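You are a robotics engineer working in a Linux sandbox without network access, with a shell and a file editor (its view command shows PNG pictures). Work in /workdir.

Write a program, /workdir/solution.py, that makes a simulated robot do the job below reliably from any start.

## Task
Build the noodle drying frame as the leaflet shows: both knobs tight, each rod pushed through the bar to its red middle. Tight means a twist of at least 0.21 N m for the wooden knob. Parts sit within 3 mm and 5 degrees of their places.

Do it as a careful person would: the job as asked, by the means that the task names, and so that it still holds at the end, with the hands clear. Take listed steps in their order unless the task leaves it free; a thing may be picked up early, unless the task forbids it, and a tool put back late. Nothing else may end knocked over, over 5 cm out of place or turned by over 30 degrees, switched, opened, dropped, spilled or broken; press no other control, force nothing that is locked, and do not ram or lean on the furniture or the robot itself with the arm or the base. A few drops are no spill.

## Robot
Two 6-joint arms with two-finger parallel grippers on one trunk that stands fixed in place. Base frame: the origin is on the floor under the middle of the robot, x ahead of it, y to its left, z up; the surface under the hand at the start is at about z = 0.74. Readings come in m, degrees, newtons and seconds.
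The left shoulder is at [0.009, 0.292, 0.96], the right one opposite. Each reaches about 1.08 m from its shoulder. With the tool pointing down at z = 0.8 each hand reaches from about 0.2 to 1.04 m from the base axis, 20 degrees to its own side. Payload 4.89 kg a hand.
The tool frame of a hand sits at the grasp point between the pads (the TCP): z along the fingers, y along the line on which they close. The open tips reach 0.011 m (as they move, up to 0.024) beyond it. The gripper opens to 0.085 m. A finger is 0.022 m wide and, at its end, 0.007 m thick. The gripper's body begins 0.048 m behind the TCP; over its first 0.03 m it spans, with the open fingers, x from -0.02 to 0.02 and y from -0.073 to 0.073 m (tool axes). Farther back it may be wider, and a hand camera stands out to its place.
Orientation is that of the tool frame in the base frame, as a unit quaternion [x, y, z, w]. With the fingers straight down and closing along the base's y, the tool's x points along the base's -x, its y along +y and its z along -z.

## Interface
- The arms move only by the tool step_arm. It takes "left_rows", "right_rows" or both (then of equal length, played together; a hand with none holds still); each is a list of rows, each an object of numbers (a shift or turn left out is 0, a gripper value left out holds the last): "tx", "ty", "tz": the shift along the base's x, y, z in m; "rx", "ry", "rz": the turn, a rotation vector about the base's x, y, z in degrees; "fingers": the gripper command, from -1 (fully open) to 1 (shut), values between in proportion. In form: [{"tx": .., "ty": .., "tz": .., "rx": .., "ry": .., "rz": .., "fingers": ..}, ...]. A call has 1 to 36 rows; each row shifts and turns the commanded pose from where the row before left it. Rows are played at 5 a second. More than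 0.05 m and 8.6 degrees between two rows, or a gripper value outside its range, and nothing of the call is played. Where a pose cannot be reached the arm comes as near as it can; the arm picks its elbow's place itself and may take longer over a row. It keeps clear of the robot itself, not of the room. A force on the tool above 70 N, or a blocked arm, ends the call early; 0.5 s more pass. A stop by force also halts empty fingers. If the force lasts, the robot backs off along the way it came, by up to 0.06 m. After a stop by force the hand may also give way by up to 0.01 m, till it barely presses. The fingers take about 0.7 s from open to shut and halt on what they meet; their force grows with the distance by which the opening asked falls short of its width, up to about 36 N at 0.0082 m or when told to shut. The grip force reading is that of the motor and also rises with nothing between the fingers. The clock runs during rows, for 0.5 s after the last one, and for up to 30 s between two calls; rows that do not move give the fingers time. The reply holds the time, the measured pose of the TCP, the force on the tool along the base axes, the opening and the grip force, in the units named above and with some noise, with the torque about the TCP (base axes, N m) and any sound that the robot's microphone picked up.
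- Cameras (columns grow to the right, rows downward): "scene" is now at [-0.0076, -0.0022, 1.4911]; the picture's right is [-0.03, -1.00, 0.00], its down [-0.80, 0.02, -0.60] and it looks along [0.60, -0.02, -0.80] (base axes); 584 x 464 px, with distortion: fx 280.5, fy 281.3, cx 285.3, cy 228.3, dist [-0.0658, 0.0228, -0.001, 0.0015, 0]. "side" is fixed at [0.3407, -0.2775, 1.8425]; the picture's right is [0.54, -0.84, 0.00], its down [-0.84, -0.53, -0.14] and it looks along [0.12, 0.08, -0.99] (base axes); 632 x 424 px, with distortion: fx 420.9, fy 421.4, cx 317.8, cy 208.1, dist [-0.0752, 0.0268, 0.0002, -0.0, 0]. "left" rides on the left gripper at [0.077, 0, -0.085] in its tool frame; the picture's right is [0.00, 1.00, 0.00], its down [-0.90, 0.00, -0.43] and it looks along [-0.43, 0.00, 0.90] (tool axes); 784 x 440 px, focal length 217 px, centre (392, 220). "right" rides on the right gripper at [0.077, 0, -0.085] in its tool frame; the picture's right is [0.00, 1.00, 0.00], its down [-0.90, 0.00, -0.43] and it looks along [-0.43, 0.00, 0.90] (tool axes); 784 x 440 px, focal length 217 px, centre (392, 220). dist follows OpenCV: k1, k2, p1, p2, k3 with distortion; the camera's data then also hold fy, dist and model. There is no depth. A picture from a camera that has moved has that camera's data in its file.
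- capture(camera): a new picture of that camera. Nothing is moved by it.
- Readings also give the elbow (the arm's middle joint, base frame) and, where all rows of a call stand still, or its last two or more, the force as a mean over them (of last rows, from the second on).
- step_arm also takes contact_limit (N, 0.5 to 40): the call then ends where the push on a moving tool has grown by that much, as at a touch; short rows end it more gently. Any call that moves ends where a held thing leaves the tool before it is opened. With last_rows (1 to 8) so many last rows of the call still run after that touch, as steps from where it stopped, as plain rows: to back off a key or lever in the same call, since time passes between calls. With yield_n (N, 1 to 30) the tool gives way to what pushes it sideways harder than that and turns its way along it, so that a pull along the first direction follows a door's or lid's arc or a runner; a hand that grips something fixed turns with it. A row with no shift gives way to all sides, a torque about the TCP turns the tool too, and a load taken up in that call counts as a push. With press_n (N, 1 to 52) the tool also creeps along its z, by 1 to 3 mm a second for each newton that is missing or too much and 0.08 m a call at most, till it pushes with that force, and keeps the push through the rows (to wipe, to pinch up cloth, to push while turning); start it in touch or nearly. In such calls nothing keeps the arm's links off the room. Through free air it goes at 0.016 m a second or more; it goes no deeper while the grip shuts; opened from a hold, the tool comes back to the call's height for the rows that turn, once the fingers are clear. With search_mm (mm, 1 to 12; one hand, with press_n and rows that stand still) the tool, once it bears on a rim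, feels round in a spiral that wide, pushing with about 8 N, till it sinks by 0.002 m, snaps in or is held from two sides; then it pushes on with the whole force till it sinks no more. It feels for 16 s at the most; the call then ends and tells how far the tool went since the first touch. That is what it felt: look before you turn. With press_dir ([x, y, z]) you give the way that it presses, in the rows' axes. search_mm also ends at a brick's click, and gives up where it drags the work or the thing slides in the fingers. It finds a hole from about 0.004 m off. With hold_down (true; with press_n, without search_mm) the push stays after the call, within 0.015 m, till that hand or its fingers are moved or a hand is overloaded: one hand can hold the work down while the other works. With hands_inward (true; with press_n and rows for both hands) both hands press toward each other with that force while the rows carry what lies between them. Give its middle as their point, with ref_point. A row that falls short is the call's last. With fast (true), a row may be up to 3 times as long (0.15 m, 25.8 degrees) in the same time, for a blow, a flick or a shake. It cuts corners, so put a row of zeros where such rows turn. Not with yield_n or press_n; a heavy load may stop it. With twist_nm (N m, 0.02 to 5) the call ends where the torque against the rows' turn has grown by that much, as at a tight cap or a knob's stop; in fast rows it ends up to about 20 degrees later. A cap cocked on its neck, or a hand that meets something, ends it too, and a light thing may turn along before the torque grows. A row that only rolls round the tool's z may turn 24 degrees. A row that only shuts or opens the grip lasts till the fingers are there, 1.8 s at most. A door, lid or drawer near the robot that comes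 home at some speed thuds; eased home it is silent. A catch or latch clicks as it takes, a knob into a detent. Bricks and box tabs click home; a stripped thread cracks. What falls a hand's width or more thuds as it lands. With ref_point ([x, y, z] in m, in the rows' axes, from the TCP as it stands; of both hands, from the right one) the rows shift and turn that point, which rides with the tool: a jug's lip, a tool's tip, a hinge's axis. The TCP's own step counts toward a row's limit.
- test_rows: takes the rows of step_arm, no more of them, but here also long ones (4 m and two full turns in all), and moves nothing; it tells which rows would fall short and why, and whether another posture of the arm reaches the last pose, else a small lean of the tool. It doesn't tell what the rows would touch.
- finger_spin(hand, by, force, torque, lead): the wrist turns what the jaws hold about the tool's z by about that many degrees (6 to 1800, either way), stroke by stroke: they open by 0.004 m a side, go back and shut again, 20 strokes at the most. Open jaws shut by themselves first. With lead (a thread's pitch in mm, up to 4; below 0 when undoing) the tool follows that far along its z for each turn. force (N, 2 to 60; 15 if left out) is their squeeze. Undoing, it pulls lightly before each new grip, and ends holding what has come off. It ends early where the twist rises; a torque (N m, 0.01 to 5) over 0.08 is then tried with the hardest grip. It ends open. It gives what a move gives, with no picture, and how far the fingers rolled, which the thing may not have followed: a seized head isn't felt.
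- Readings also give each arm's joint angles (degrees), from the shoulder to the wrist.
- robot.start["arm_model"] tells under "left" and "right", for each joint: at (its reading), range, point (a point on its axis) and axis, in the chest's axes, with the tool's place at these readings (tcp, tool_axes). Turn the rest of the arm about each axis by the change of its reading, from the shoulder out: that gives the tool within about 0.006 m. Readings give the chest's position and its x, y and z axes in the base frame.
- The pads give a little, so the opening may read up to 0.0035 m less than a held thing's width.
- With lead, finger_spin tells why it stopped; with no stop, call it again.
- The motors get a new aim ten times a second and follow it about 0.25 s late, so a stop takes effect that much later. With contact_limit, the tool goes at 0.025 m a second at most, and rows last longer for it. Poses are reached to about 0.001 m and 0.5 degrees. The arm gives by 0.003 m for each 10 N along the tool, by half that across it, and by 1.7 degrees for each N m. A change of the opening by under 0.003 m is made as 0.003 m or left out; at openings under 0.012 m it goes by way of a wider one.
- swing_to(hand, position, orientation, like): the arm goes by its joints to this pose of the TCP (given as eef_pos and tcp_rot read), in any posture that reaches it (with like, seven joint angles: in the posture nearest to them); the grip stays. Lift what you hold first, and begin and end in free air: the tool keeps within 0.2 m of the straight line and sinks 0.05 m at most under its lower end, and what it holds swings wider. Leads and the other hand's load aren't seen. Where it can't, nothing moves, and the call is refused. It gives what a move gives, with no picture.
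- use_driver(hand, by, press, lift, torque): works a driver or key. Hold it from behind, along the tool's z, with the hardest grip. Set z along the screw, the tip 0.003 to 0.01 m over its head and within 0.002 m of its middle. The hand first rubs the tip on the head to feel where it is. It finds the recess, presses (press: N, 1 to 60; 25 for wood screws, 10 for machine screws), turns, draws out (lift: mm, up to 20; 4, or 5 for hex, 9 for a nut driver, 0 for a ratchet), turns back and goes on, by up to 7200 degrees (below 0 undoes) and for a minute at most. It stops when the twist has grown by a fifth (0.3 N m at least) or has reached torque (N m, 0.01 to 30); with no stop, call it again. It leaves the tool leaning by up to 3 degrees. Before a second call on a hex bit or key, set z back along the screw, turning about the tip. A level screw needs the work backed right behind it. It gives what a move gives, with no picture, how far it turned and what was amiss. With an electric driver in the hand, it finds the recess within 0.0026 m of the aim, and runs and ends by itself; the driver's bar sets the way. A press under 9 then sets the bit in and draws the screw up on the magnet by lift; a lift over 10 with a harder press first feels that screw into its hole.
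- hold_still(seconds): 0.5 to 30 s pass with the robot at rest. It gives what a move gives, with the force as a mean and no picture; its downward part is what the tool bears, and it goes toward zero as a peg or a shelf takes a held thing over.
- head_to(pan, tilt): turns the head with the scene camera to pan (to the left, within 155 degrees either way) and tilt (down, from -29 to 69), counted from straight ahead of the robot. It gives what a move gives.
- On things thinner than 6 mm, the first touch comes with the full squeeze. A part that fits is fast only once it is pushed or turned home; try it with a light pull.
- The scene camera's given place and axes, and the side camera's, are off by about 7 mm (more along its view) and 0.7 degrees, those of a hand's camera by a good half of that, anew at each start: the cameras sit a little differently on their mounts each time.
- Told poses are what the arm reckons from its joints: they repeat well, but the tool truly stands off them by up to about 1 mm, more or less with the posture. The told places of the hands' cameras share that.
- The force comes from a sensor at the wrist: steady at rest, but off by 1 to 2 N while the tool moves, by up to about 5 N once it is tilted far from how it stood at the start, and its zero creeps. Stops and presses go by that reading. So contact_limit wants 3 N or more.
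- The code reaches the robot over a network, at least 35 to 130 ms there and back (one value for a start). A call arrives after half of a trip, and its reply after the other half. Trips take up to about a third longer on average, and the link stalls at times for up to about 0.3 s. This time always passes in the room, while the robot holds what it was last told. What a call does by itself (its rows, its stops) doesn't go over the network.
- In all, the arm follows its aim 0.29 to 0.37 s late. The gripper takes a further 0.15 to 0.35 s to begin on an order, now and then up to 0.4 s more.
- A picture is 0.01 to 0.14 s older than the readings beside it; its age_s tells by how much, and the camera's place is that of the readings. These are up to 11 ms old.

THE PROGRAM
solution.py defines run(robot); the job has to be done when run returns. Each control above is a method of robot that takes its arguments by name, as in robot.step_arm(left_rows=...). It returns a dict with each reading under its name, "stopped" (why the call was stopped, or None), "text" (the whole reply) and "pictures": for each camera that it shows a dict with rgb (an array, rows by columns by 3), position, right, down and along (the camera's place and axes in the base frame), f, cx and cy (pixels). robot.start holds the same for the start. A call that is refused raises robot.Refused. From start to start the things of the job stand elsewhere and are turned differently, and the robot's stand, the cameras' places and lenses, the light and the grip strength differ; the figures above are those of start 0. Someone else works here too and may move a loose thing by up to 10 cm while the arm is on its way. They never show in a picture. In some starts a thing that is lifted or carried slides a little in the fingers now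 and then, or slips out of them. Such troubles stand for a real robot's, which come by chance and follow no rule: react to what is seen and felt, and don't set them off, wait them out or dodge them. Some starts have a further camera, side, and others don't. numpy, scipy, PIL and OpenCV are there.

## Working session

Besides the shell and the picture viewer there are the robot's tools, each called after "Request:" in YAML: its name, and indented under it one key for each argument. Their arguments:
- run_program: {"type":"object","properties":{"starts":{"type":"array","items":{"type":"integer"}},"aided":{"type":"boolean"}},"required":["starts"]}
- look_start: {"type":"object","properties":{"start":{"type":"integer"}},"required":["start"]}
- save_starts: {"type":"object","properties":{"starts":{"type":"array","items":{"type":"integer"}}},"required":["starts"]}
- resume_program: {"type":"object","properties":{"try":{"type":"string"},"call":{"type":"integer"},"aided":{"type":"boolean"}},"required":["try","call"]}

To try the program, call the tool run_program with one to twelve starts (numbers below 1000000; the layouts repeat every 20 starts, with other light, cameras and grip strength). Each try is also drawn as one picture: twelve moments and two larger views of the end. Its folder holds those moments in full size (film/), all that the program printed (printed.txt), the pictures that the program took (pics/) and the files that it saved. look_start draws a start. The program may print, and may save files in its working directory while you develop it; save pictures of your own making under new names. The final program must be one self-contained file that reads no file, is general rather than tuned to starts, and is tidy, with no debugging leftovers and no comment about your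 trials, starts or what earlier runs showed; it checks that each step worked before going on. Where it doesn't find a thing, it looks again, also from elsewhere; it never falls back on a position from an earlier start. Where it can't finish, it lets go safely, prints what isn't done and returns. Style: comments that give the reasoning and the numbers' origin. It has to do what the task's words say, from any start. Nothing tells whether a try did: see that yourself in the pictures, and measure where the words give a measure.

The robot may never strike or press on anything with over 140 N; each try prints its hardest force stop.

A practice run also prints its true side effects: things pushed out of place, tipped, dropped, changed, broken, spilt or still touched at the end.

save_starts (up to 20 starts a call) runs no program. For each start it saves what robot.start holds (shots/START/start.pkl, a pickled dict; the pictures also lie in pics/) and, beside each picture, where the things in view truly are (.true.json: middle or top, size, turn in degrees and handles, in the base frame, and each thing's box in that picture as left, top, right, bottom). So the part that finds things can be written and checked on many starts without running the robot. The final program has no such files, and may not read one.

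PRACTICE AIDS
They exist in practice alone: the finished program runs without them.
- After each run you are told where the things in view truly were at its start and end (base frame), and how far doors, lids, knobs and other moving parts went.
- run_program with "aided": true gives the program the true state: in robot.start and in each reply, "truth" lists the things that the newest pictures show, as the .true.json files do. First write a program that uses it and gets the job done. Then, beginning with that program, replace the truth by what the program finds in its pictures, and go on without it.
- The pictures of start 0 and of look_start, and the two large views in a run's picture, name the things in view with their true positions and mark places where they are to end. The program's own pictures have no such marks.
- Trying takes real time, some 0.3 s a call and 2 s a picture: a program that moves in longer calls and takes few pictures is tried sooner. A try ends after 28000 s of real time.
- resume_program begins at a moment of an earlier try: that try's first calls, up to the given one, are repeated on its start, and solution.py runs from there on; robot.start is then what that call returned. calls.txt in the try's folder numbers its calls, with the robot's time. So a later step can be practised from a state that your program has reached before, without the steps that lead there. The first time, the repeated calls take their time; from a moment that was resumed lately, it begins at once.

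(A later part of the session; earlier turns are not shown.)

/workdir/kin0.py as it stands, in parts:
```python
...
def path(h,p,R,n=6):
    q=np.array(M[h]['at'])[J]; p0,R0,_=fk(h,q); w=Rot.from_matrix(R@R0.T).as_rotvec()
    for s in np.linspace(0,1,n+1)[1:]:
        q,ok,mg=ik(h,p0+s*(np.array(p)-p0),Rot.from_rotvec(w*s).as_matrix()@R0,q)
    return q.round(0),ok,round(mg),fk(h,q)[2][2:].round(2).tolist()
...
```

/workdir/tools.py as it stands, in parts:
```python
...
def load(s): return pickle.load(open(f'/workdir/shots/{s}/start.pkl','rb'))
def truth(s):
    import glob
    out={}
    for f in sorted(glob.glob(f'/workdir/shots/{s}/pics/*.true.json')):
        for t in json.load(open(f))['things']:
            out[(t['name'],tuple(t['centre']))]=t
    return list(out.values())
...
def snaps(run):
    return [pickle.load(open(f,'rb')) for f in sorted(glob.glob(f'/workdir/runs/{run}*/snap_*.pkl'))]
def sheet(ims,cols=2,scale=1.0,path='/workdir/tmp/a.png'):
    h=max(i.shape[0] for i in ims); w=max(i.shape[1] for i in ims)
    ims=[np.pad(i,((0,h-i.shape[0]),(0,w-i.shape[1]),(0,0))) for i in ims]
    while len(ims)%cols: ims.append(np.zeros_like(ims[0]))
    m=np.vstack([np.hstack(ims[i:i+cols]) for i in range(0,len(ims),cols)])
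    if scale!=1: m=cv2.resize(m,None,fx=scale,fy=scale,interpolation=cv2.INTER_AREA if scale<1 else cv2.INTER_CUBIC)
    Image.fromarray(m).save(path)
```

```bash
cd /workdir && ls -la && cat tools.py && cat lib0.py && cat kin0.py
```

```text
total 60
drwxr-xr-x  7 agent agent 4096 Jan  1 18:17 .
drwxr-xr-x 22 root  root  4096 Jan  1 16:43 ..
-rw-r--r--  1 agent agent 1643 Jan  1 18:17 col.py
-rw-r--r--  1 agent agent 1406 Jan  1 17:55 kin0.py
-rw-r--r--  1 agent agent 2988 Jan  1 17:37 lib0.py
-rw-r--r--  1 agent agent 2635 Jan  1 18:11 m2.py
-rw-r--r--  1 agent agent 2890 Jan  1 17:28 ortho0.py
drwxr-xr-x  2 agent agent 4096 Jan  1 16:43 pics
drwxr-xr-x  7 agent agent 4096 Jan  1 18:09 runs
drwxr-xr-x 22 agent agent 4096 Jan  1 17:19 shots
-rw-r--r--  1 agent agent 4178 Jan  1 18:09 solution.py
drwxr-xr-x  3 agent agent 4096 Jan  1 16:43 start0
drwxr-xr-x  2 agent agent 4096 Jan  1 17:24 tmp
-rw-r--r--  1 agent agent  993 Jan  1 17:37 tools.py
import pickle, json, numpy as np, cv2
from PIL import Image
def load(s): return pickle.load(open(f'/workdir/shots/{s}/start.pkl','rb'))
def truth(s):
    import glob
    out={}
    for f in sorted(glob.glob(f'/workdir/shots/{s}/pics/*.true.json')):
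        for t in json.load(open(f))['things']:
            out[(t['name'],tuple(t['centre']))]=t
    return list(out.values())
import glob
def snaps(run):
    return [pickle.load(open(f,'rb')) for f in sorted(glob.glob(f'/workdir/runs/{run}*/snap_*.pkl'))]
def sheet(ims,cols=2,scale=1.0,path='/workdir/tmp/a.png'):
    h=max(i.shape[0] for i in ims); w=max(i.shape[1] for i in ims)
    ims=[np.pad(i,((0,h-i.shape[0]),(0,w-i.shape[1]),(0,0))) for i in ims]
    while len(ims)%cols: ims.append(np.zeros_like(ims[0]))
    m=np.vstack([np.hstack(ims[i:i+cols]) for i in range(0,len(ims),cols)])
    if scale!=1: m=cv2.resize(m,None,fx=scale,fy=scale,interpolation=cv2.INTER_AREA if scale<1 else cv2.INTER_CUBIC)
    Image.fromarray(m).save(path)
import numpy as np, cv2, pickle
from scipy.spatial.transform import Rotation as Rot
def unit(v):
    v=np.asarray(v,float); return v/np.linalg.norm(v)
def frame(z,y):
    z=unit(z); y=np.asarray(y,float); y=unit(y-z*(y@z)); return np.column_stack([np.cross(y,z),y,z])
def rot(axis,deg): return Rot.from_rotvec(unit(axis)*np.radians(deg)).as_matrix()
DOWN=frame([0,0,-1],[0,1,0])
class B:
    def __init__(s,robot):
        s.r=robot; s.last=robot.start; s.n=0
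    def pose(s,h):
        return np.array(s.last[h+'_eef_pos']),Rot.from_quat(s.last[h+'_tcp_rot']).as_matrix()
    def call(s,name,**k):
        r=getattr(s.r,name)(**k)
        if 'left_eef_pos' in r: s.last=r
        return r
    def go(s,h,p=None,R=None,step=0.04,deg=8,fingers=None,**k):
        p0,R0=s.pose(h)
        p=p0 if p is None else np.array(p,float); R=R0 if R is None else R
        d=p-p0; w=np.degrees(Rot.from_matrix(R@R0.T).as_rotvec())
        n=int(max(1,np.ceil(np.linalg.norm(d)/step),np.ceil(np.linalg.norm(w)/deg)))
        row=dict(zip(['tx','ty','tz','rx','ry','rz'],map(float,np.r_[d,w]/n)))
        if fingers is not None: row['fingers']=fingers
        while n>0:
            m=min(n,36); n-=m
            r=s.call('step_arm',**{h+'_rows':[row]*m},**k)
            if r['stopped']: print('stopped',r['stopped']); break
        return r
    def snap(s,cam,tag=''):
        r=s.call('capture',camera=cam)
        p=r['pictures'][cam]
        pickle.dump((p,{k:v for k,v in s.last.items() if k!='pictures'}),open(f'snap_{s.n:02d}_{tag}.pkl','wb')); s.n+=1
        return p
def rep(b,h,tag=''):
    r=b.last
    print(f"{tag:14s} t={r['t']} p={r[h+'_eef_pos']} q={r[h+'_tcp_rot']} F={r[h+'_contact_force']} T={r[h+'_wrist_torque']} w={r[h+'_gripper_width']} g={r[h+'_grip_force']} j={r[h+'_joint angles']} stop={r['stopped']}", {k:v for k,v in r.items() if not k.startswith(('left_','right_','chest','head','left j','right j')) and k not in ('t','text','truth','pictures','stopped')})
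def grip(b,h,width=None,n=1):
    f=1.0 if width is None else 1-2*width/0.085
    return b.call('step_arm',**{h+'_rows':[{'fingers':f}]*n})
def tr(b,name=None,show=True):
    r=b.call('capture',camera='side'); T=r['truth']
    T=[t for t in T if name is None or name in t['name']]
    if show:
        for t in T: print('     ',t['name'],t['centre'],t['yaw'],t['tilt'],{k:v for k,v in t.items() if k not in('name','centre','yaw','tilt','size','foot_top_z','box')})
    return T
def look_at(cam,target,up=(0,0,1)):
    al=unit(np.array(target)-cam); right=unit(np.cross(up,al)); down=np.cross(al,right)
    C=np.column_stack([[0,1,0],[-0.9025,0,-0.4307],[-0.4307,0,0.9025]])
    R=np.column_stack([right,down,al])@C.T
    return np.array(cam)-R@[0.077,0,-0.085],R
def fine(b,h,p,R,tol=0.0003,n=3):
    for i in range(n):
        b.go(h,p,R); b.call('step_arm',**{h+'_rows':[{}]})
        if np.linalg.norm(b.pose(h)[0]-p)<tol: break
def near(T,p): return min(T,key=lambda t:np.linalg.norm(np.array(t['centre'])-p))
from lib0 import *
from tools import load
from scipy.optimize import least_squares
M=load(0)['arm_model']
J=[0,1,3,4,5,6]
def fk(h,q):
    m=M[h]; R=np.eye(3); t=np.array([0,0,.96]); pts=[]
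    for j,a in zip(J,q):
        p=np.array(m['point'][j]); pts.append(R@p+t)
        r=rot(m['axis'][j],a-m['at'][j]); t=t+R@(p-r@p); R=R@r
    return R@m['tcp']+t,R@np.array(m['tool_axes']).T,np.array(pts)
def ik(h,p,R,q0=None):
    m=M[h]; q0=np.array(m['at'])[J] if q0 is None else q0
    def f(q):
        a,b,_=fk(h,q); return np.r_[(a-p)*5,Rot.from_matrix(b@R.T).as_rotvec()]
    r=least_squares(f,q0); rg=np.array(m['range'])[J]
    return r.x,r.cost<1e-5,min((r.x-rg[:,0]).min(),(rg[:,1]-r.x).min())
def path(h,p,R,n=6):
    q=np.array(M[h]['at'])[J]; p0,R0,_=fk(h,q); w=Rot.from_matrix(R@R0.T).as_rotvec()
    for s in np.linspace(0,1,n+1)[1:]:
        q,ok,mg=ik(h,p0+s*(np.array(p)-p0),Rot.from_rotvec(w*s).as_matrix()@R0,q)
    return q.round(0),ok,round(mg),fk(h,q)[2][2:].round(2).tolist()
if __name__=='__main__':
    print(path('left',[0.4899, -0.1905, 0.9081],rot([0,1,0],-50)@DOWN))
    for bx,by in [(.505,-.05),(.405,.05),(.505,.15)]:
      for hy in (.1,-.1):
        hole=np.array([bx-.015,by+hy,.984])
        for up in [(0,0,-1),(1,0,0),(-1,0,0),(0,0,1)]:
            p,R=look_at(hole+[-.08,.17,.02],hole,up)
            print(bx,by,hy,up,(p-hole).round(2),R[:,2].round(2),path('left',p,R))
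```

```bash
cd /workdir && ls runs runs/* | head -100; ls shots/0 shots/0/pics; cat shots/0/pics/*scene*.true.json | head -150
```

```text
runs:
002_start0
003_start0
004_start0
005_start0
006_start7

runs/002_start0:
calls.txt
film
film.png
pics
printed.txt
snap_00_.pkl
snap_01_.pkl
snap_02_.pkl
snap_03_.pkl
snap_04_.pkl
snap_05_.pkl
snap_06_.pkl
snap_07_.pkl
snap_08_.pkl
snap_09_.pkl
snap_10_.pkl
snap_11_.pkl
snap_12_.pkl
solution.py

runs/003_start0:
calls.txt
film
film.png
pics
printed.txt
snap_00_.pkl
snap_01_.pkl
snap_02_.pkl
snap_03_.pkl
snap_04_.pkl
snap_05_.pkl
snap_06_.pkl
snap_07_.pkl
snap_08_.pkl
snap_09_.pkl
snap_10_.pkl
snap_11_.pkl
snap_12_.pkl
snap_13_.pkl
snap_14_.pkl
snap_15_.pkl
solution.py

runs/004_start0:
calls.txt
film
film.png
pics
printed.txt
snap_00_.pkl
snap_01_.pkl
snap_02_.pkl
snap_03_.pkl
snap_04_.pkl
snap_05_.pkl
snap_06_.pkl
snap_07_.pkl
snap_08_.pkl
snap_09_.pkl
snap_10_.pkl
snap_11_.pkl
snap_12_.pkl
snap_13_.pkl
snap_14_.pkl
snap_15_.pkl
snap_16_.pkl
snap_17_.pkl
snap_18_.pkl
snap_19_.pkl
snap_20_.pkl
snap_21_.pkl
snap_22_.pkl
snap_23_.pkl
snap_24_.pkl
snap_25_.pkl
solution.py

runs/005_start0:
calls.txt
film
film.png
pics
printed.txt
snap_00_.pkl
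snap_01_.pkl
snap_02_.pkl
snap_03_.pkl
snap_04_.pkl
snap_05_.pkl
snap_06_.pkl
snap_07_.pkl
shots/0:
pics
start.pkl

shots/0/pics:
000_left.json
000_left.png
000_left.true.json
000_right.json
000_right.png
000_right.true.json
000_scene.json
000_scene.png
000_scene.true.json
000_side.json
000_side.png
000_side.true.json
{"time_s": 0.0, "things": [{"name": "frame post", "centre": [0.539, 0.31, 0.766], "size": [0.032, 0.024, 0.242], "yaw": -90.0, "tilt": 90, "foot_top_z": [0.754, 0.778], "box": [167, 201, 190, 263]}, {"name": "frame post", "centre": [0.539, 0.235, 0.766], "size": [0.032, 0.024, 0.242], "yaw": -90.0, "tilt": 90, "foot_top_z": [0.754, 0.778], "box": [191, 201, 212, 262]}, {"name": "holed bar", "centre": [0.65, -0.05, 0.768], "size": [0.34, 0.03, 0.028], "yaw": -90.0, "tilt": 0, "foot_top_z": [0.754, 0.782], "box": [239, 195, 339, 207]}, {"name": "drying rod", "centre": [0.55, -0.268, 0.771], "size": [0.01, 0.01, 0.22], "yaw": -90.0, "tilt": 90, "foot_top_z": [0.766, 0.776], "box": [350, 197, 365, 252]}, {"name": "drying rod", "centre": [0.55, -0.303, 0.771], "size": [0.01, 0.01, 0.22], "yaw": -90.0, "tilt": 90, "foot_top_z": [0.766, 0.776], "box": [360, 197, 376, 252]}, {"name": "drying rod", "centre": [0.55, -0.338, 0.771], "size": [0.01, 0.01, 0.22], "yaw": -90.0, "tilt": 90, "foot_top_z": [0.766, 0.776], "box": [370, 197, 387, 252]}, {"name": "drying rod", "centre": [0.55, -0.373, 0.771], "size": [0.01, 0.01, 0.22], "yaw": -90.0, "tilt": 90, "foot_top_z": [0.766, 0.776], "box": [380, 197, 399, 252]}, {"name": "drying rod", "centre": [0.55, -0.408, 0.771], "size": [0.01, 0.01, 0.22], "yaw": -90.0, "tilt": 90, "foot_top_z": [0.766, 0.776], "box": [389, 197, 409, 251]}, {"name": "drying rod", "centre": [0.55, -0.443, 0.771], "size": [0.01, 0.01, 0.22], "yaw":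 -90.0, "tilt": 90, "foot_top_z": [0.766, 0.776], "box": [399, 197, 420, 251]}, {"name": "wooden knob", "centre": [0.392, 0.119, 0.769], "size": [0.032, 0.032, 0.031], "yaw": -152.0, "tilt": 0, "foot_top_z": [0.754, 0.785], "box": [229, 260, 240, 273]}, {"name": "wooden knob", "centre": [0.706, 0.13, 0.769], "size": [0.032, 0.032, 0.031], "yaw": 92.0, "tilt": 0, "foot_top_z": [0.754, 0.785], "box": [234, 185, 243, 195]}, {"name": "frame base", "centre": [0.505, -0.05, 0.767], "size": [0.34, 0.13, 0.026], "yaw": -90.0, "tilt": 0, "foot_top_z": [0.754, 0.78], "box": [235, 216, 349, 255]}, {"name": "noodle frame board", "centre": [0.55, -0.05, 0.755], "size": [0.84, 0.32, 0.03], "yaw": -90.0, "tilt": 0, "foot_top_z": [0.74, 0.77], "box": [152, 191, 429, 273]}, {"name": "noodle drying frame leaflet", "centre": [0.918, -0.294, 0.873], "size": [0.42, 0.193, 0.265], "yaw": -77.0, "tilt": 0, "foot_top_z": [0.74, 1.005], "box": [291, 82, 407, 182]}]}
```

View /workdir/start0/pics/000_scene.png

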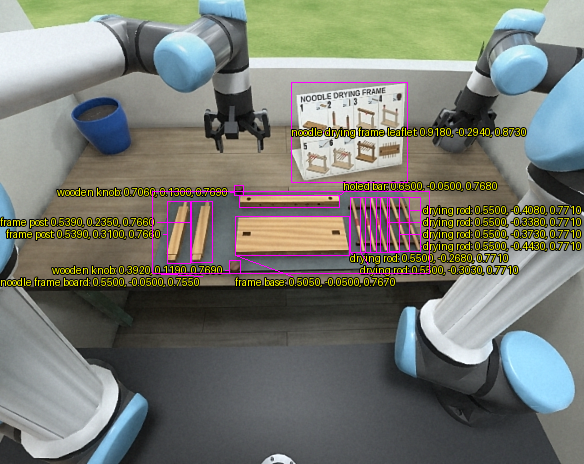

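View /workdir/start0/pics/000_left.png

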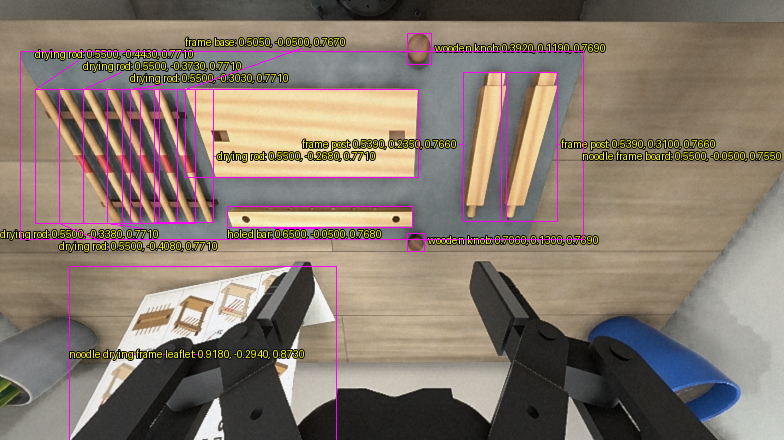

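```bash
cd /workdir && cat > tmp/l.py <<'E'
import sys; sys.path.insert(0,'/workdir')
from tools import *
for s in range(20):
    T=truth(s); d=load(s)
    b=[t for t in T if t['name']=='frame base'][0]
    print(s,'base',b['centre'][:2],'cams',list(d['pictures']), 'L',d['left_eef_pos'],'R',d['right_eef_pos'], d['head pan, tilt'], d['chest position'])
    for t in T:
        if t['name'] in('holed bar','wooden knob','noodle drying frame leaflet'): print('     ',t['name'][:12],t['centre'],t['yaw'],t['tilt'], 'rel',np.round(np.array(t['centre'])[:2]-b['centre'][:2],3))
d=load(0); print(d.keys()); print(d['arm_model']); print({k:(v if k!='rgb' else v.shape) for k,v in d['pictures']['scene'].items()});print({k:(v if k!='rgb' else v.shape) for k,v in d['pictures']['left'].items()})
E
python3 tmp/l.py; cat ortho0.py
```

```text
0 base [0.505, -0.05] cams ['scene', 'right', 'left', 'side'] L [0.5552, 0.0811, 1.0675] R [0.6268, -0.4955, 1.0306] [-1.6, 53.5] [-0.0002, 0.0001, 0.96]
      holed bar [0.65, -0.05, 0.768] -90.0 0 rel [0.145 0.   ]
      wooden knob [0.392, 0.119, 0.769] -152.0 0 rel [-0.113  0.169]
      wooden knob [0.706, 0.13, 0.769] 92.0 0 rel [0.201 0.18 ]
      noodle dryin [0.918, -0.294, 0.873] -77.0 0 rel [ 0.413 -0.244]
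1 base [0.505, 0.05] cams ['scene', 'right', 'left', 'side'] L [0.5594, 0.2741, 1.0217] R [0.6789, -0.2807, 1.0534] [3.4, 54.1] [0.0001, -0.0001, 0.96]
      holed bar [0.65, 0.05, 0.768] -90.0 0 rel [0.145 0.   ]
      wooden knob [0.399, 0.043, 0.769] -67.0 0 rel [-0.106 -0.007]
      wooden knob [0.469, 0.272, 0.769] -55.0 0 rel [-0.036  0.222]
      noodle dryin [0.853, -0.173, 0.873] -84.0 0 rel [ 0.348 -0.223]
2 base [0.505, -0.05] cams ['scene', 'right', 'left', 'side'] L [0.552, 0.096, 1.0959] R [0.6714, -0.4281, 1.0773] [-3.8, 52.5] [-0.0, -0.0001, 0.9598]
      holed bar [0.689, -0.069, 0.768] -81.0 0 rel [ 0.184 -0.019]
      wooden knob [0.457, 0.364, 0.769] -65.0 0 rel [-0.048  0.414]
      wooden knob [0.607, -0.063, 0.769] -94.0 0 rel [ 0.102 -0.013]
      noodle dryin [0.869, -0.372, 0.873] -88.0 0 rel [ 0.364 -0.322]
3 base [0.455, 0.05] cams ['scene', 'right', 'left', 'side'] L [0.6226, 0.3304, 1.0904] R [0.5182, -0.2132, 1.0937] [5.9, 54.3] [0.0, 0.0002, 0.9601]
      holed bar [0.6, 0.05, 0.768] -90.0 0 rel [0.145 0.   ]
      wooden knob [0.38, 0.265, 0.769] 92.0 0 rel [-0.075  0.215]
      wooden knob [0.557, 0.464, 0.769] 86.0 0 rel [0.102 0.414]
      noodle dryin [0.866, -0.192, 0.873] -82.0 0 rel [ 0.411 -0.242]
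4 base [0.505, 0.05] cams ['scene', 'right', 'left', 'side'] L [0.6085, 0.2253, 1.0414] R [0.593, -0.2517, 1.0223] [0.4, 54.0] [-0.0, 0.0001, 0.9601]
      holed bar [0.672, 0.116, 0.768] -85.0 0 rel [0.167 0.066]
      wooden knob [0.405, 0.282, 0.769] 45.0 0 rel [-0.1    0.232]
      wooden knob [0.58, 0.268, 0.769] -90.0 0 rel [0.075 0.218]
      noodle dryin [0.897, -0.221, 0.873] -103.0 0 rel [ 0.392 -0.271]
5 base [0.455, 0.1] cams ['scene', 'right', 'left', 'side'] L [0.5753, 0.3314, 1.1064] R [0.5411, -0.1464, 1.0572] [5.5, 54.1] [-0.0001, -0.0001, 0.9601]
      holed bar [0.577, 0.113, 0.768] 92.0 0 rel [0.122 0.013]
      wooden knob [0.349, 0.23, 0.769] 162.0 0 rel [-0.106  0.13 ]
      wooden knob [0.706, 0.161, 0.756] -84.0 180 rel [0.251 0.061]
      noodle dryin [0.804, -0.209, 0.873] -83.0 0 rel [ 0.349 -0.309]
6 base [0.455, -0.05] cams ['scene', 'right', 'left', 'side'] L [0.5575, 0.0537, 1.0292] R [0.4584, -0.3862, 1.1014] [-1.5, 55.7] [0.0002, 0.0, 0.96]
      holed bar [0.624, -0.072, 0.768] -79.0 0 rel [ 0.169 -0.022]
      wooden knob [0.427, 0.384, 0.756] 130.0 5 rel [-0.028  0.434]
      wooden knob [0.348, -0.026, 0.769] -61.0 0 rel [-0.107  0.024]
7 base [0.505, 0.05] cams ['scene', 'right', 'left', 'side'] L [0.5351, 0.1676, 1.1001] R [0.6286, -0.2976, 1.0326] [6.2, 53.3] [-0.0, -0.0, 0.9601]
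      holed bar [0.65, 0.05, 0.768] -90.0 0 rel [0.145 0.   ]
      wooden knob [0.533, 0.509, 0.756] 4.0 180 rel [0.028 0.459]
      wooden knob [0.401, 0.08, 0.769] -38.0 0 rel [-0.104  0.03 ]
      noodle dryin [0.918, -0.178, 0.873] -107.0 0 rel [ 0.413 -0.228]
8 base [0.455, 0.0] cams ['scene', 'right', 'left', 'side'] L [0.5671, 0.1845, 1.0927] R [0.6096, -0.3046, 1.0174] [3.5, 54.2] [0.0002, -0.0001, 0.96]
      holed bar [0.6, 0.0, 0.768] -90.0 0 rel [0.145 0.   ]
      wooden knob [0.634, 0.233, 0.769] 24.0 0 rel [0.179 0.233]
      wooden knob [0.697, 0.135, 0.756] -54.0 180 rel [0.242 0.135]
      noodle dryin [0.78, -0.212, 0.873] -88.0 0 rel [ 0.325 -0.212]
9 base [0.505, 0.05] cams ['scene', 'right', 'left', 'side'] L [0.6126, 0.2998, 1.0851] R [0.6211, -0.2598, 1.0173] [2.9, 51.7] [-0.0001, 0.0001, 0.9601]
      holed bar [0.691, 0.067, 0.768] -79.0 0 rel [0.186 0.017]
      wooden knob [0.604, 0.017, 0.769] -170.0 0 rel [ 0.099 -0.033]
      wooden knob [0.479, 0.281, 0.769] 124.0 0 rel [-0.026  0.231]
      noodle dryin [0.888, -0.223, 0.873] -79.0 0 rel [ 0.383 -0.273]
10 base [0.455, 0.0] cams ['scene', 'right', 'left', 'side'] L [0.5455, 0.1282, 1.0854] R [0.5504, -0.2547, 1.0102] [-3.5, 56.8] [-0.0002, -0.0002, 0.9602]
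      holed bar [0.617, 0.016, 0.768] -86.0 0 rel [0.162 0.016]
      wooden knob [0.342, 0.23, 0.769] -85.0 0 rel [-0.113  0.23 ]
      wooden knob [0.553, 0.22, 0.769] -64.0 0 rel [0.098 0.22 ]
      noodle dryin [0.814, -0.271, 0.873] -100.0 0 rel [ 0.359 -0.271]
11 base [0.505, 0.05] cams ['scene', 'right', 'left', 'side'] L [0.6114, 0.2945, 1.0298] R [0.5763, -0.3128, 1.0903] [4.1, 52.6] [-0.0001, -0.0001, 0.9602]
      holed bar [0.667, 0.074, 0.768] -104.0 0 rel [0.162 0.024]
      wooden knob [0.556, 0.505, 0.756] -97.0 180 rel [0.051 0.455]
      wooden knob [0.395, 0.22, 0.769] 63.0 0 rel [-0.11  0.17]
      noodle dryin [0.844, -0.179, 0.873] -92.0 0 rel [ 0.339 -0.229]
12 base [0.405, 0.05] cams ['scene', 'right', 'left', 'side'] L [0.5339, 0.1698, 1.1025] R [0.7266, -0.311, 0.9997] [4.3, 57.0] [-0.0, 0.0001, 0.9599]
      holed bar [0.589, 0.028, 0.768] -100.0 0 rel [ 0.184 -0.022]
      wooden knob [0.299, 0.228, 0.769] -7.0 0 rel [-0.106  0.178]
      wooden knob [0.293, 0.132, 0.769] 89.0 0 rel [-0.112  0.082]
      noodle dryin [0.808, -0.227, 0.873] -71.0 0 rel [ 0.403 -0.277]
13 base [0.505, -0.05] cams ['scene', 'right', 'left', 'side'] L [0.5932, 0.1423, 1.0358] R [0.5465, -0.388, 1.0646] [-5.4, 53.6] [0.0, 0.0, 0.9601]
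      holed bar [0.65, -0.05, 0.768] -90.0 0 rel [0.145 0.   ]
      wooden knob [0.401, 0.101, 0.769] -141.0 0 rel [-0.104  0.151]
      wooden knob [0.611, 0.361, 0.769] -102.0 0 rel [0.106 0.411]
      noodle dryin [0.836, -0.381, 0.873] -89.0 0 rel [ 0.331 -0.331]
14 base [0.455, 0.05] cams ['scene', 'right', 'left', 'side'] L [0.5733, 0.2407, 1.0635] R [0.5727, -0.2005, 1.0322] [6.4, 55.6] [0.0001, -0.0001, 0.9599]
      holed bar [0.6, 0.05, 0.768] -90.0 0 rel [0.145 0.   ]
      wooden knob [0.353, 0.18, 0.769] 133.0 0 rel [-0.102  0.13 ]
      wooden knob [0.49, 0.27, 0.769] -19.0 0 rel [0.035 0.22 ]
      noodle dryin [0.773, -0.192, 0.873] -90.0 0 rel [ 0.318 -0.242]
15 base [0.455, 0.05] cams ['scene', 'right', 'left', 'side'] L [0.6346, 0.3303, 1.0369] R [0.6265, -0.2814, 1.0063] [6.7, 54.8] [0.0001, 0.0001, 0.96]
      holed bar [0.602, 0.077, 0.768] 97.0 0 rel [0.147 0.027]
      wooden knob [0.477, 0.258, 0.769] -109.0 0 rel [0.022 0.208]
      wooden knob [0.526, 0.483, 0.757] -149.0 8 rel [0.071 0.433]
      noodle dryin [0.839, -0.189, 0.873] -107.0 0 rel [ 0.384 -0.239]
16 base [0.505, 0.15] cams ['scene', 'right', 'left', 'side'] L [0.5661, 0.3121, 1.0903] R [0.6433, -0.1695, 1.0012] [15.1, 53.4] [-0.0001, -0.0001, 0.9603]
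      holed bar [0.665, 0.143, 0.768] -90.0 0 rel [ 0.16  -0.007]
      wooden knob [0.395, 0.312, 0.769] 81.0 0 rel [-0.11   0.162]
      wooden knob [0.656, 0.359, 0.769] 61.0 0 rel [0.151 0.209]
      noodle dryin [0.873, -0.134, 0.873] -102.0 0 rel [ 0.368 -0.284]
17 base [0.505, 0.05] cams ['scene', 'right', 'left', 'side'] L [0.532, 0.1788, 1.0748] R [0.6076, -0.2116, 1.0771] [4.6, 50.3] [-0.0001, -0.0, 0.9599]
      holed bar [0.666, 0.033, 0.768] 88.0 0 rel [ 0.161 -0.017]
      wooden knob [0.8, 0.099, 0.755] -83.0 70 rel [0.295 0.049]
      wooden knob [0.646, 0.27, 0.769] 16.0 0 rel [0.141 0.22 ]
      noodle dryin [0.857, -0.192, 0.873] -86.0 0 rel [ 0.352 -0.242]
18 base [0.505, 0.05] cams ['scene', 'right', 'left', 'side'] L [0.5123, 0.2274, 1.0981] R [0.5641, -0.1891, 1.0307] [1.8, 53.2] [0.0001, 0.0, 0.9602]
      holed bar [0.633, 0.065, 0.768] 100.0 0 rel [0.128 0.015]
      wooden knob [0.517, 0.26, 0.769] 111.0 0 rel [0.012 0.21 ]
      wooden knob [0.448, 0.268, 0.769] 75.0 0 rel [-0.057  0.218]
      noodle dryin [0.845, -0.157, 0.873] -93.0 0 rel [ 0.34  -0.207]
19 base [0.505, 0.1] cams ['scene', 'right', 'left', 'side'] L [0.6137, 0.3226, 1.1042] R [0.5272, -0.1912, 1.0882] [7.1, 51.0] [-0.0001, 0.0001, 0.96]
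      holed bar [0.728, 0.068, 0.754] -90.0 0 rel [ 0.223 -0.032]
      wooden knob [0.632, 0.127, 0.769] 17.0 0 rel [0.127 0.027]
      wooden knob [0.657, 0.291, 0.769] 59.0 0 rel [0.152 0.191]
      noodle dryin [0.878, -0.196, 0.873] -86.0 0 rel [ 0.373 -0.296]
dict_keys(['stopped', 'text', 't', 'left_eef_pos', 'left_tcp_rot', 'left_contact_force', 'left_wrist_torque', 'left_gripper_width', 'left_grip_force', 'left_joint angles', 'left_elbow', 'right_eef_pos', 'right_tcp_rot', 'right_contact_force', 'right_wrist_torque', 'right_gripper_width', 'right_grip_force', 'right_joint angles', 'right_elbow', 'chest position', 'chest axes', 'head pan, tilt', 'pictures', 'arm_model'])
{'left': {'at': [21.44, 13.26, 0.0, 86.18, 99.51, 89.97, 21.41], 'range': [[-170.0, 170.0], [-95.0, 112.0], [0.0, 0.0], [2.0, 164.0], [-66.0, 273.0], [-170.0, 170.0], [-175.0, 175.0]], 'point': [[0.06, 0.42, 0.0], [0.0095, 0.2916, 0.0], [0.0095, 0.2916, 0.0], [0.1482, 0.3778, 0.4137], [0.5081, 0.2365, 0.3494], [0.4617, 0.1182, 0.3494], [0.5549, 0.0816, 0.2495]], 'axis': [[0.0, 0.0, -1.0], [0.3656, 0.9308, 0.0], [0.0, 0.0, 0.0], [0.3656, 0.9308, 0.0], [-0.3656, -0.9308, 0.0], [0.9308, -0.3656, 0.0012], [-0.0009, 0.001, 1.0]], 'slides': [False, False, False, False, False, False, False], 'tcp': [0.555, 0.0814, 0.1074], 'tool_axes': [[-1.0, 0.0007, -0.0009], [0.0007, 1.0, -0.001], [0.0009, -0.001, -1.0]]}, 'right': {'at': [-21.11, 10.62, 0.0, 94.94, 105.55, 90.02, -21.06], 'range': [[-170.0, 170.0], [-95.0, 112.0], [0.0, 0.0], [2.0, 164.0], [-66.0, 273.0], [-170.0, 170.0], [-175.0, 175.0]], 'point': [[0.06, -0.42, 0.0], [0.1097, -0.2913, 0.0], [0.1097, -0.2913, 0.0], [0.1356, -0.4417, 0.4177], [0.4879, -0.5777, 0.3126], [0.5336, -0.4592, 0.3126], [0.6269, -0.4953, 0.2126]], 'axis': [[0.0, 0.0, 1.0], [0.3602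, 0.9329, 0.0], [0.0, 0.0, 0.0], [0.3602, 0.9329, 0.0], [-0.3602, -0.9329, 0.0], [-0.9329, 0.3602, 0.0001], [-0.0002, -0.0004, -1.0]], 'slides': [False, False, False, False, False, False, False], 'tcp': [0.6269, -0.4953, 0.0706], 'tool_axes': [[-1.0, 0.0009, 0.0002], [0.0009, 1.0, -0.0004], [-0.0002, -0.0004, -1.0]]}}
{'position': array([-0.0076, -0.0022,  1.4911]), 'right': array([-0.0288, -0.9996,  0.    ]), 'down': array([-0.8031,  0.0231, -0.5954]), 'along': array([ 0.5952, -0.0171, -0.8034]), 'f': 280.5, 'cx': 285.3, 'cy': 228.3, 'fy': 281.3, 'dist': array([-0.0658,  0.0228, -0.001 ,  0.0015,  0.    ]), 'model': 'radial', 'age_s': 0.051, 'rgb': (464, 584, 3)}
{'position': array([0.4773, 0.0804, 1.1521]), 'right': array([ 1.0e-04,  1.0e+00, -1.6e-03]), 'down': array([9.019e-01, 6.000e-04, 4.318e-01]), 'along': array([ 0.4318, -0.0015, -0.9019]), 'f': 216.7, 'cx': 392.0, 'cy': 220.0, 'age_s': 0.032, 'rgb': (440, 784, 3)}
from tools import *
from scipy.optimize import least_squares
from scipy.spatial.transform import Rotation as Rot
from scipy.ndimage import map_coordinates
L=[pickle.load(open(f'runs/002_start0/snap_{i:02d}_.pkl','rb'))[0] for i in range(13)]
S=load(0)['pictures']
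def proj(p,x,P):
    R=np.column_stack([p['right'],p['down'],p['along']]); t=p['position']+R@x[:3]; R=R@Rot.from_rotvec(x[3:]).as_matrix()
    c=(P-t)@R
    return np.stack([p['cx']+p['f']*c[...,0]/c[...,2],p['cy']+p['f']*c[...,1]/c[...,2]],-1)
def rect(cx,cy,z,a,b,n=40):
    C=np.array([[cx-a,cy-b,z],[cx+a,cy-b,z],[cx+a,cy+b,z],[cx-a,cy+b,z]])
    P=[];T=[]
    for i in range(4):
        s=np.linspace(.08,.92,n)[:,None]; P.append(C[i]+s*(C[(i+1)%4]-C[i])); T.append(np.tile(C[(i+1)%4]-C[i],(n,1)))
    return np.vstack(P),np.vstack(T)
def calib(views):
    P,T=map(np.vstack,zip(rect(.505,-.05,.78,.065,.17),rect(.65,-.05,.782,.015,.17)))
    x=np.zeros(6)
    for rng in [12,8,5,3,2,2]:
        obs=[]
        for p in views:
            u=proj(p,x,P); t=proj(p,x,P+T*1e-3)-u; t/=np.linalg.norm(t,axis=1)[:,None]; n=np.c_[-t[:,1],t[:,0]]
            ok=(u[:,0]>15)&(u[:,0]<769)&(u[:,1]>15)&(u[:,1]<425)
            g=p['rgb'][...,0].astype(float)
            s=np.arange(-rng-1,rng+1.01,.25); q=u[:,None]+s[None,:,None]*n[:,None]
            v=map_coordinates(g,[q[...,1]-.5,q[...,0]-.5],order=3,mode='nearest')
            d=np.abs(v[:,4:]-v[:,:-4]); k=d.argmax(1); ok&=(d.max(1)>20)&(v.min(1)>50)&(v.max(1)>200)
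            obs.append((p,P[ok],n[ok],(u+n*s[k+2][:,None])[ok]))
        f=lambda x:np.concatenate([((proj(p,x,Q)-m)*n).sum(1) for p,Q,n,m in obs])
        r=least_squares(f,x,loss='cauchy',f_scale=rng/4,x_scale=[.001]*3+[.005]*3); x=r.x
    print(x[:3]*1e3,np.degrees(x[3:]),np.median(abs(r.fun)),len(r.fun))
    return x
def ortho(p,x,o,ex,ey,w,h,res=0.0001):
    a,b=np.meshgrid((np.arange(w)-w/2)*res,(np.arange(h)-h/2)*res)
    u=proj(p,x,np.array(o)+a[...,None]*np.array(ex)+b[...,None]*np.array(ey)).astype(np.float32)-.5
    im=cv2.remap(p['rgb'],u[...,0],u[...,1],cv2.INTER_CUBIC)
    for k in range(-20,21):
        c=(0,0,255) if k==0 else (0,255,0)
        X=int(w/2+k*.005/res);Y=int(h/2+k*.005/res)
        im[::6,X:X+1]=c if 0<=X<w else im[::6,X:X+1]
        if 0<=Y<h: im[Y,::6]=c
    return im
if __name__=='__main__':
    xl=calib([S['left']]+L[5:10]); xr=calib([S['right']]+L[10:12])
    ims=[ortho(L[8],xl,[.505,.09,.78],[0,1,0],[1,0,0],500,500),ortho(L[7],xl,[.65,.09,.782],[0,1,0],[1,0,0],500,500),
     ortho(L[5],xl,[.43,.235,.778],[0,1,0],[1,0,0],500,500),ortho(L[5],xl,[.43,.235,.775],[0,1,0],[1,0,0],500,500),
     ortho(L[6],xl,[.62,.235,.778],[0,1,0],[1,0,0],500,500),ortho(L[6],xl,[.64,.235,.766],[0,1,0],[1,0,0],500,500)]
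    Image.fromarray(np.vstack([np.hstack(ims[:3]),np.hstack(ims[3:]),ortho(L[8],xl,[.635,-.05,.768],[0,1,0],[0,0,1],1500,250,.0002)])).save('tmp/a.png')
```

```bash
cd /workdir && python3 -c "
from tools import *
S=snaps('003'); print(len(S))
sheet([S[i][0]['rgb'] for i in (0,2,4,6,8,10)],2,1.0)
S=snaps('004'); print(len(S))
sheet([S[i][0]['rgb'] for i in (2,4,8,12,14,18)],2,1.0,'/workdir/tmp/b.png')
"
```

```text
16
26
```

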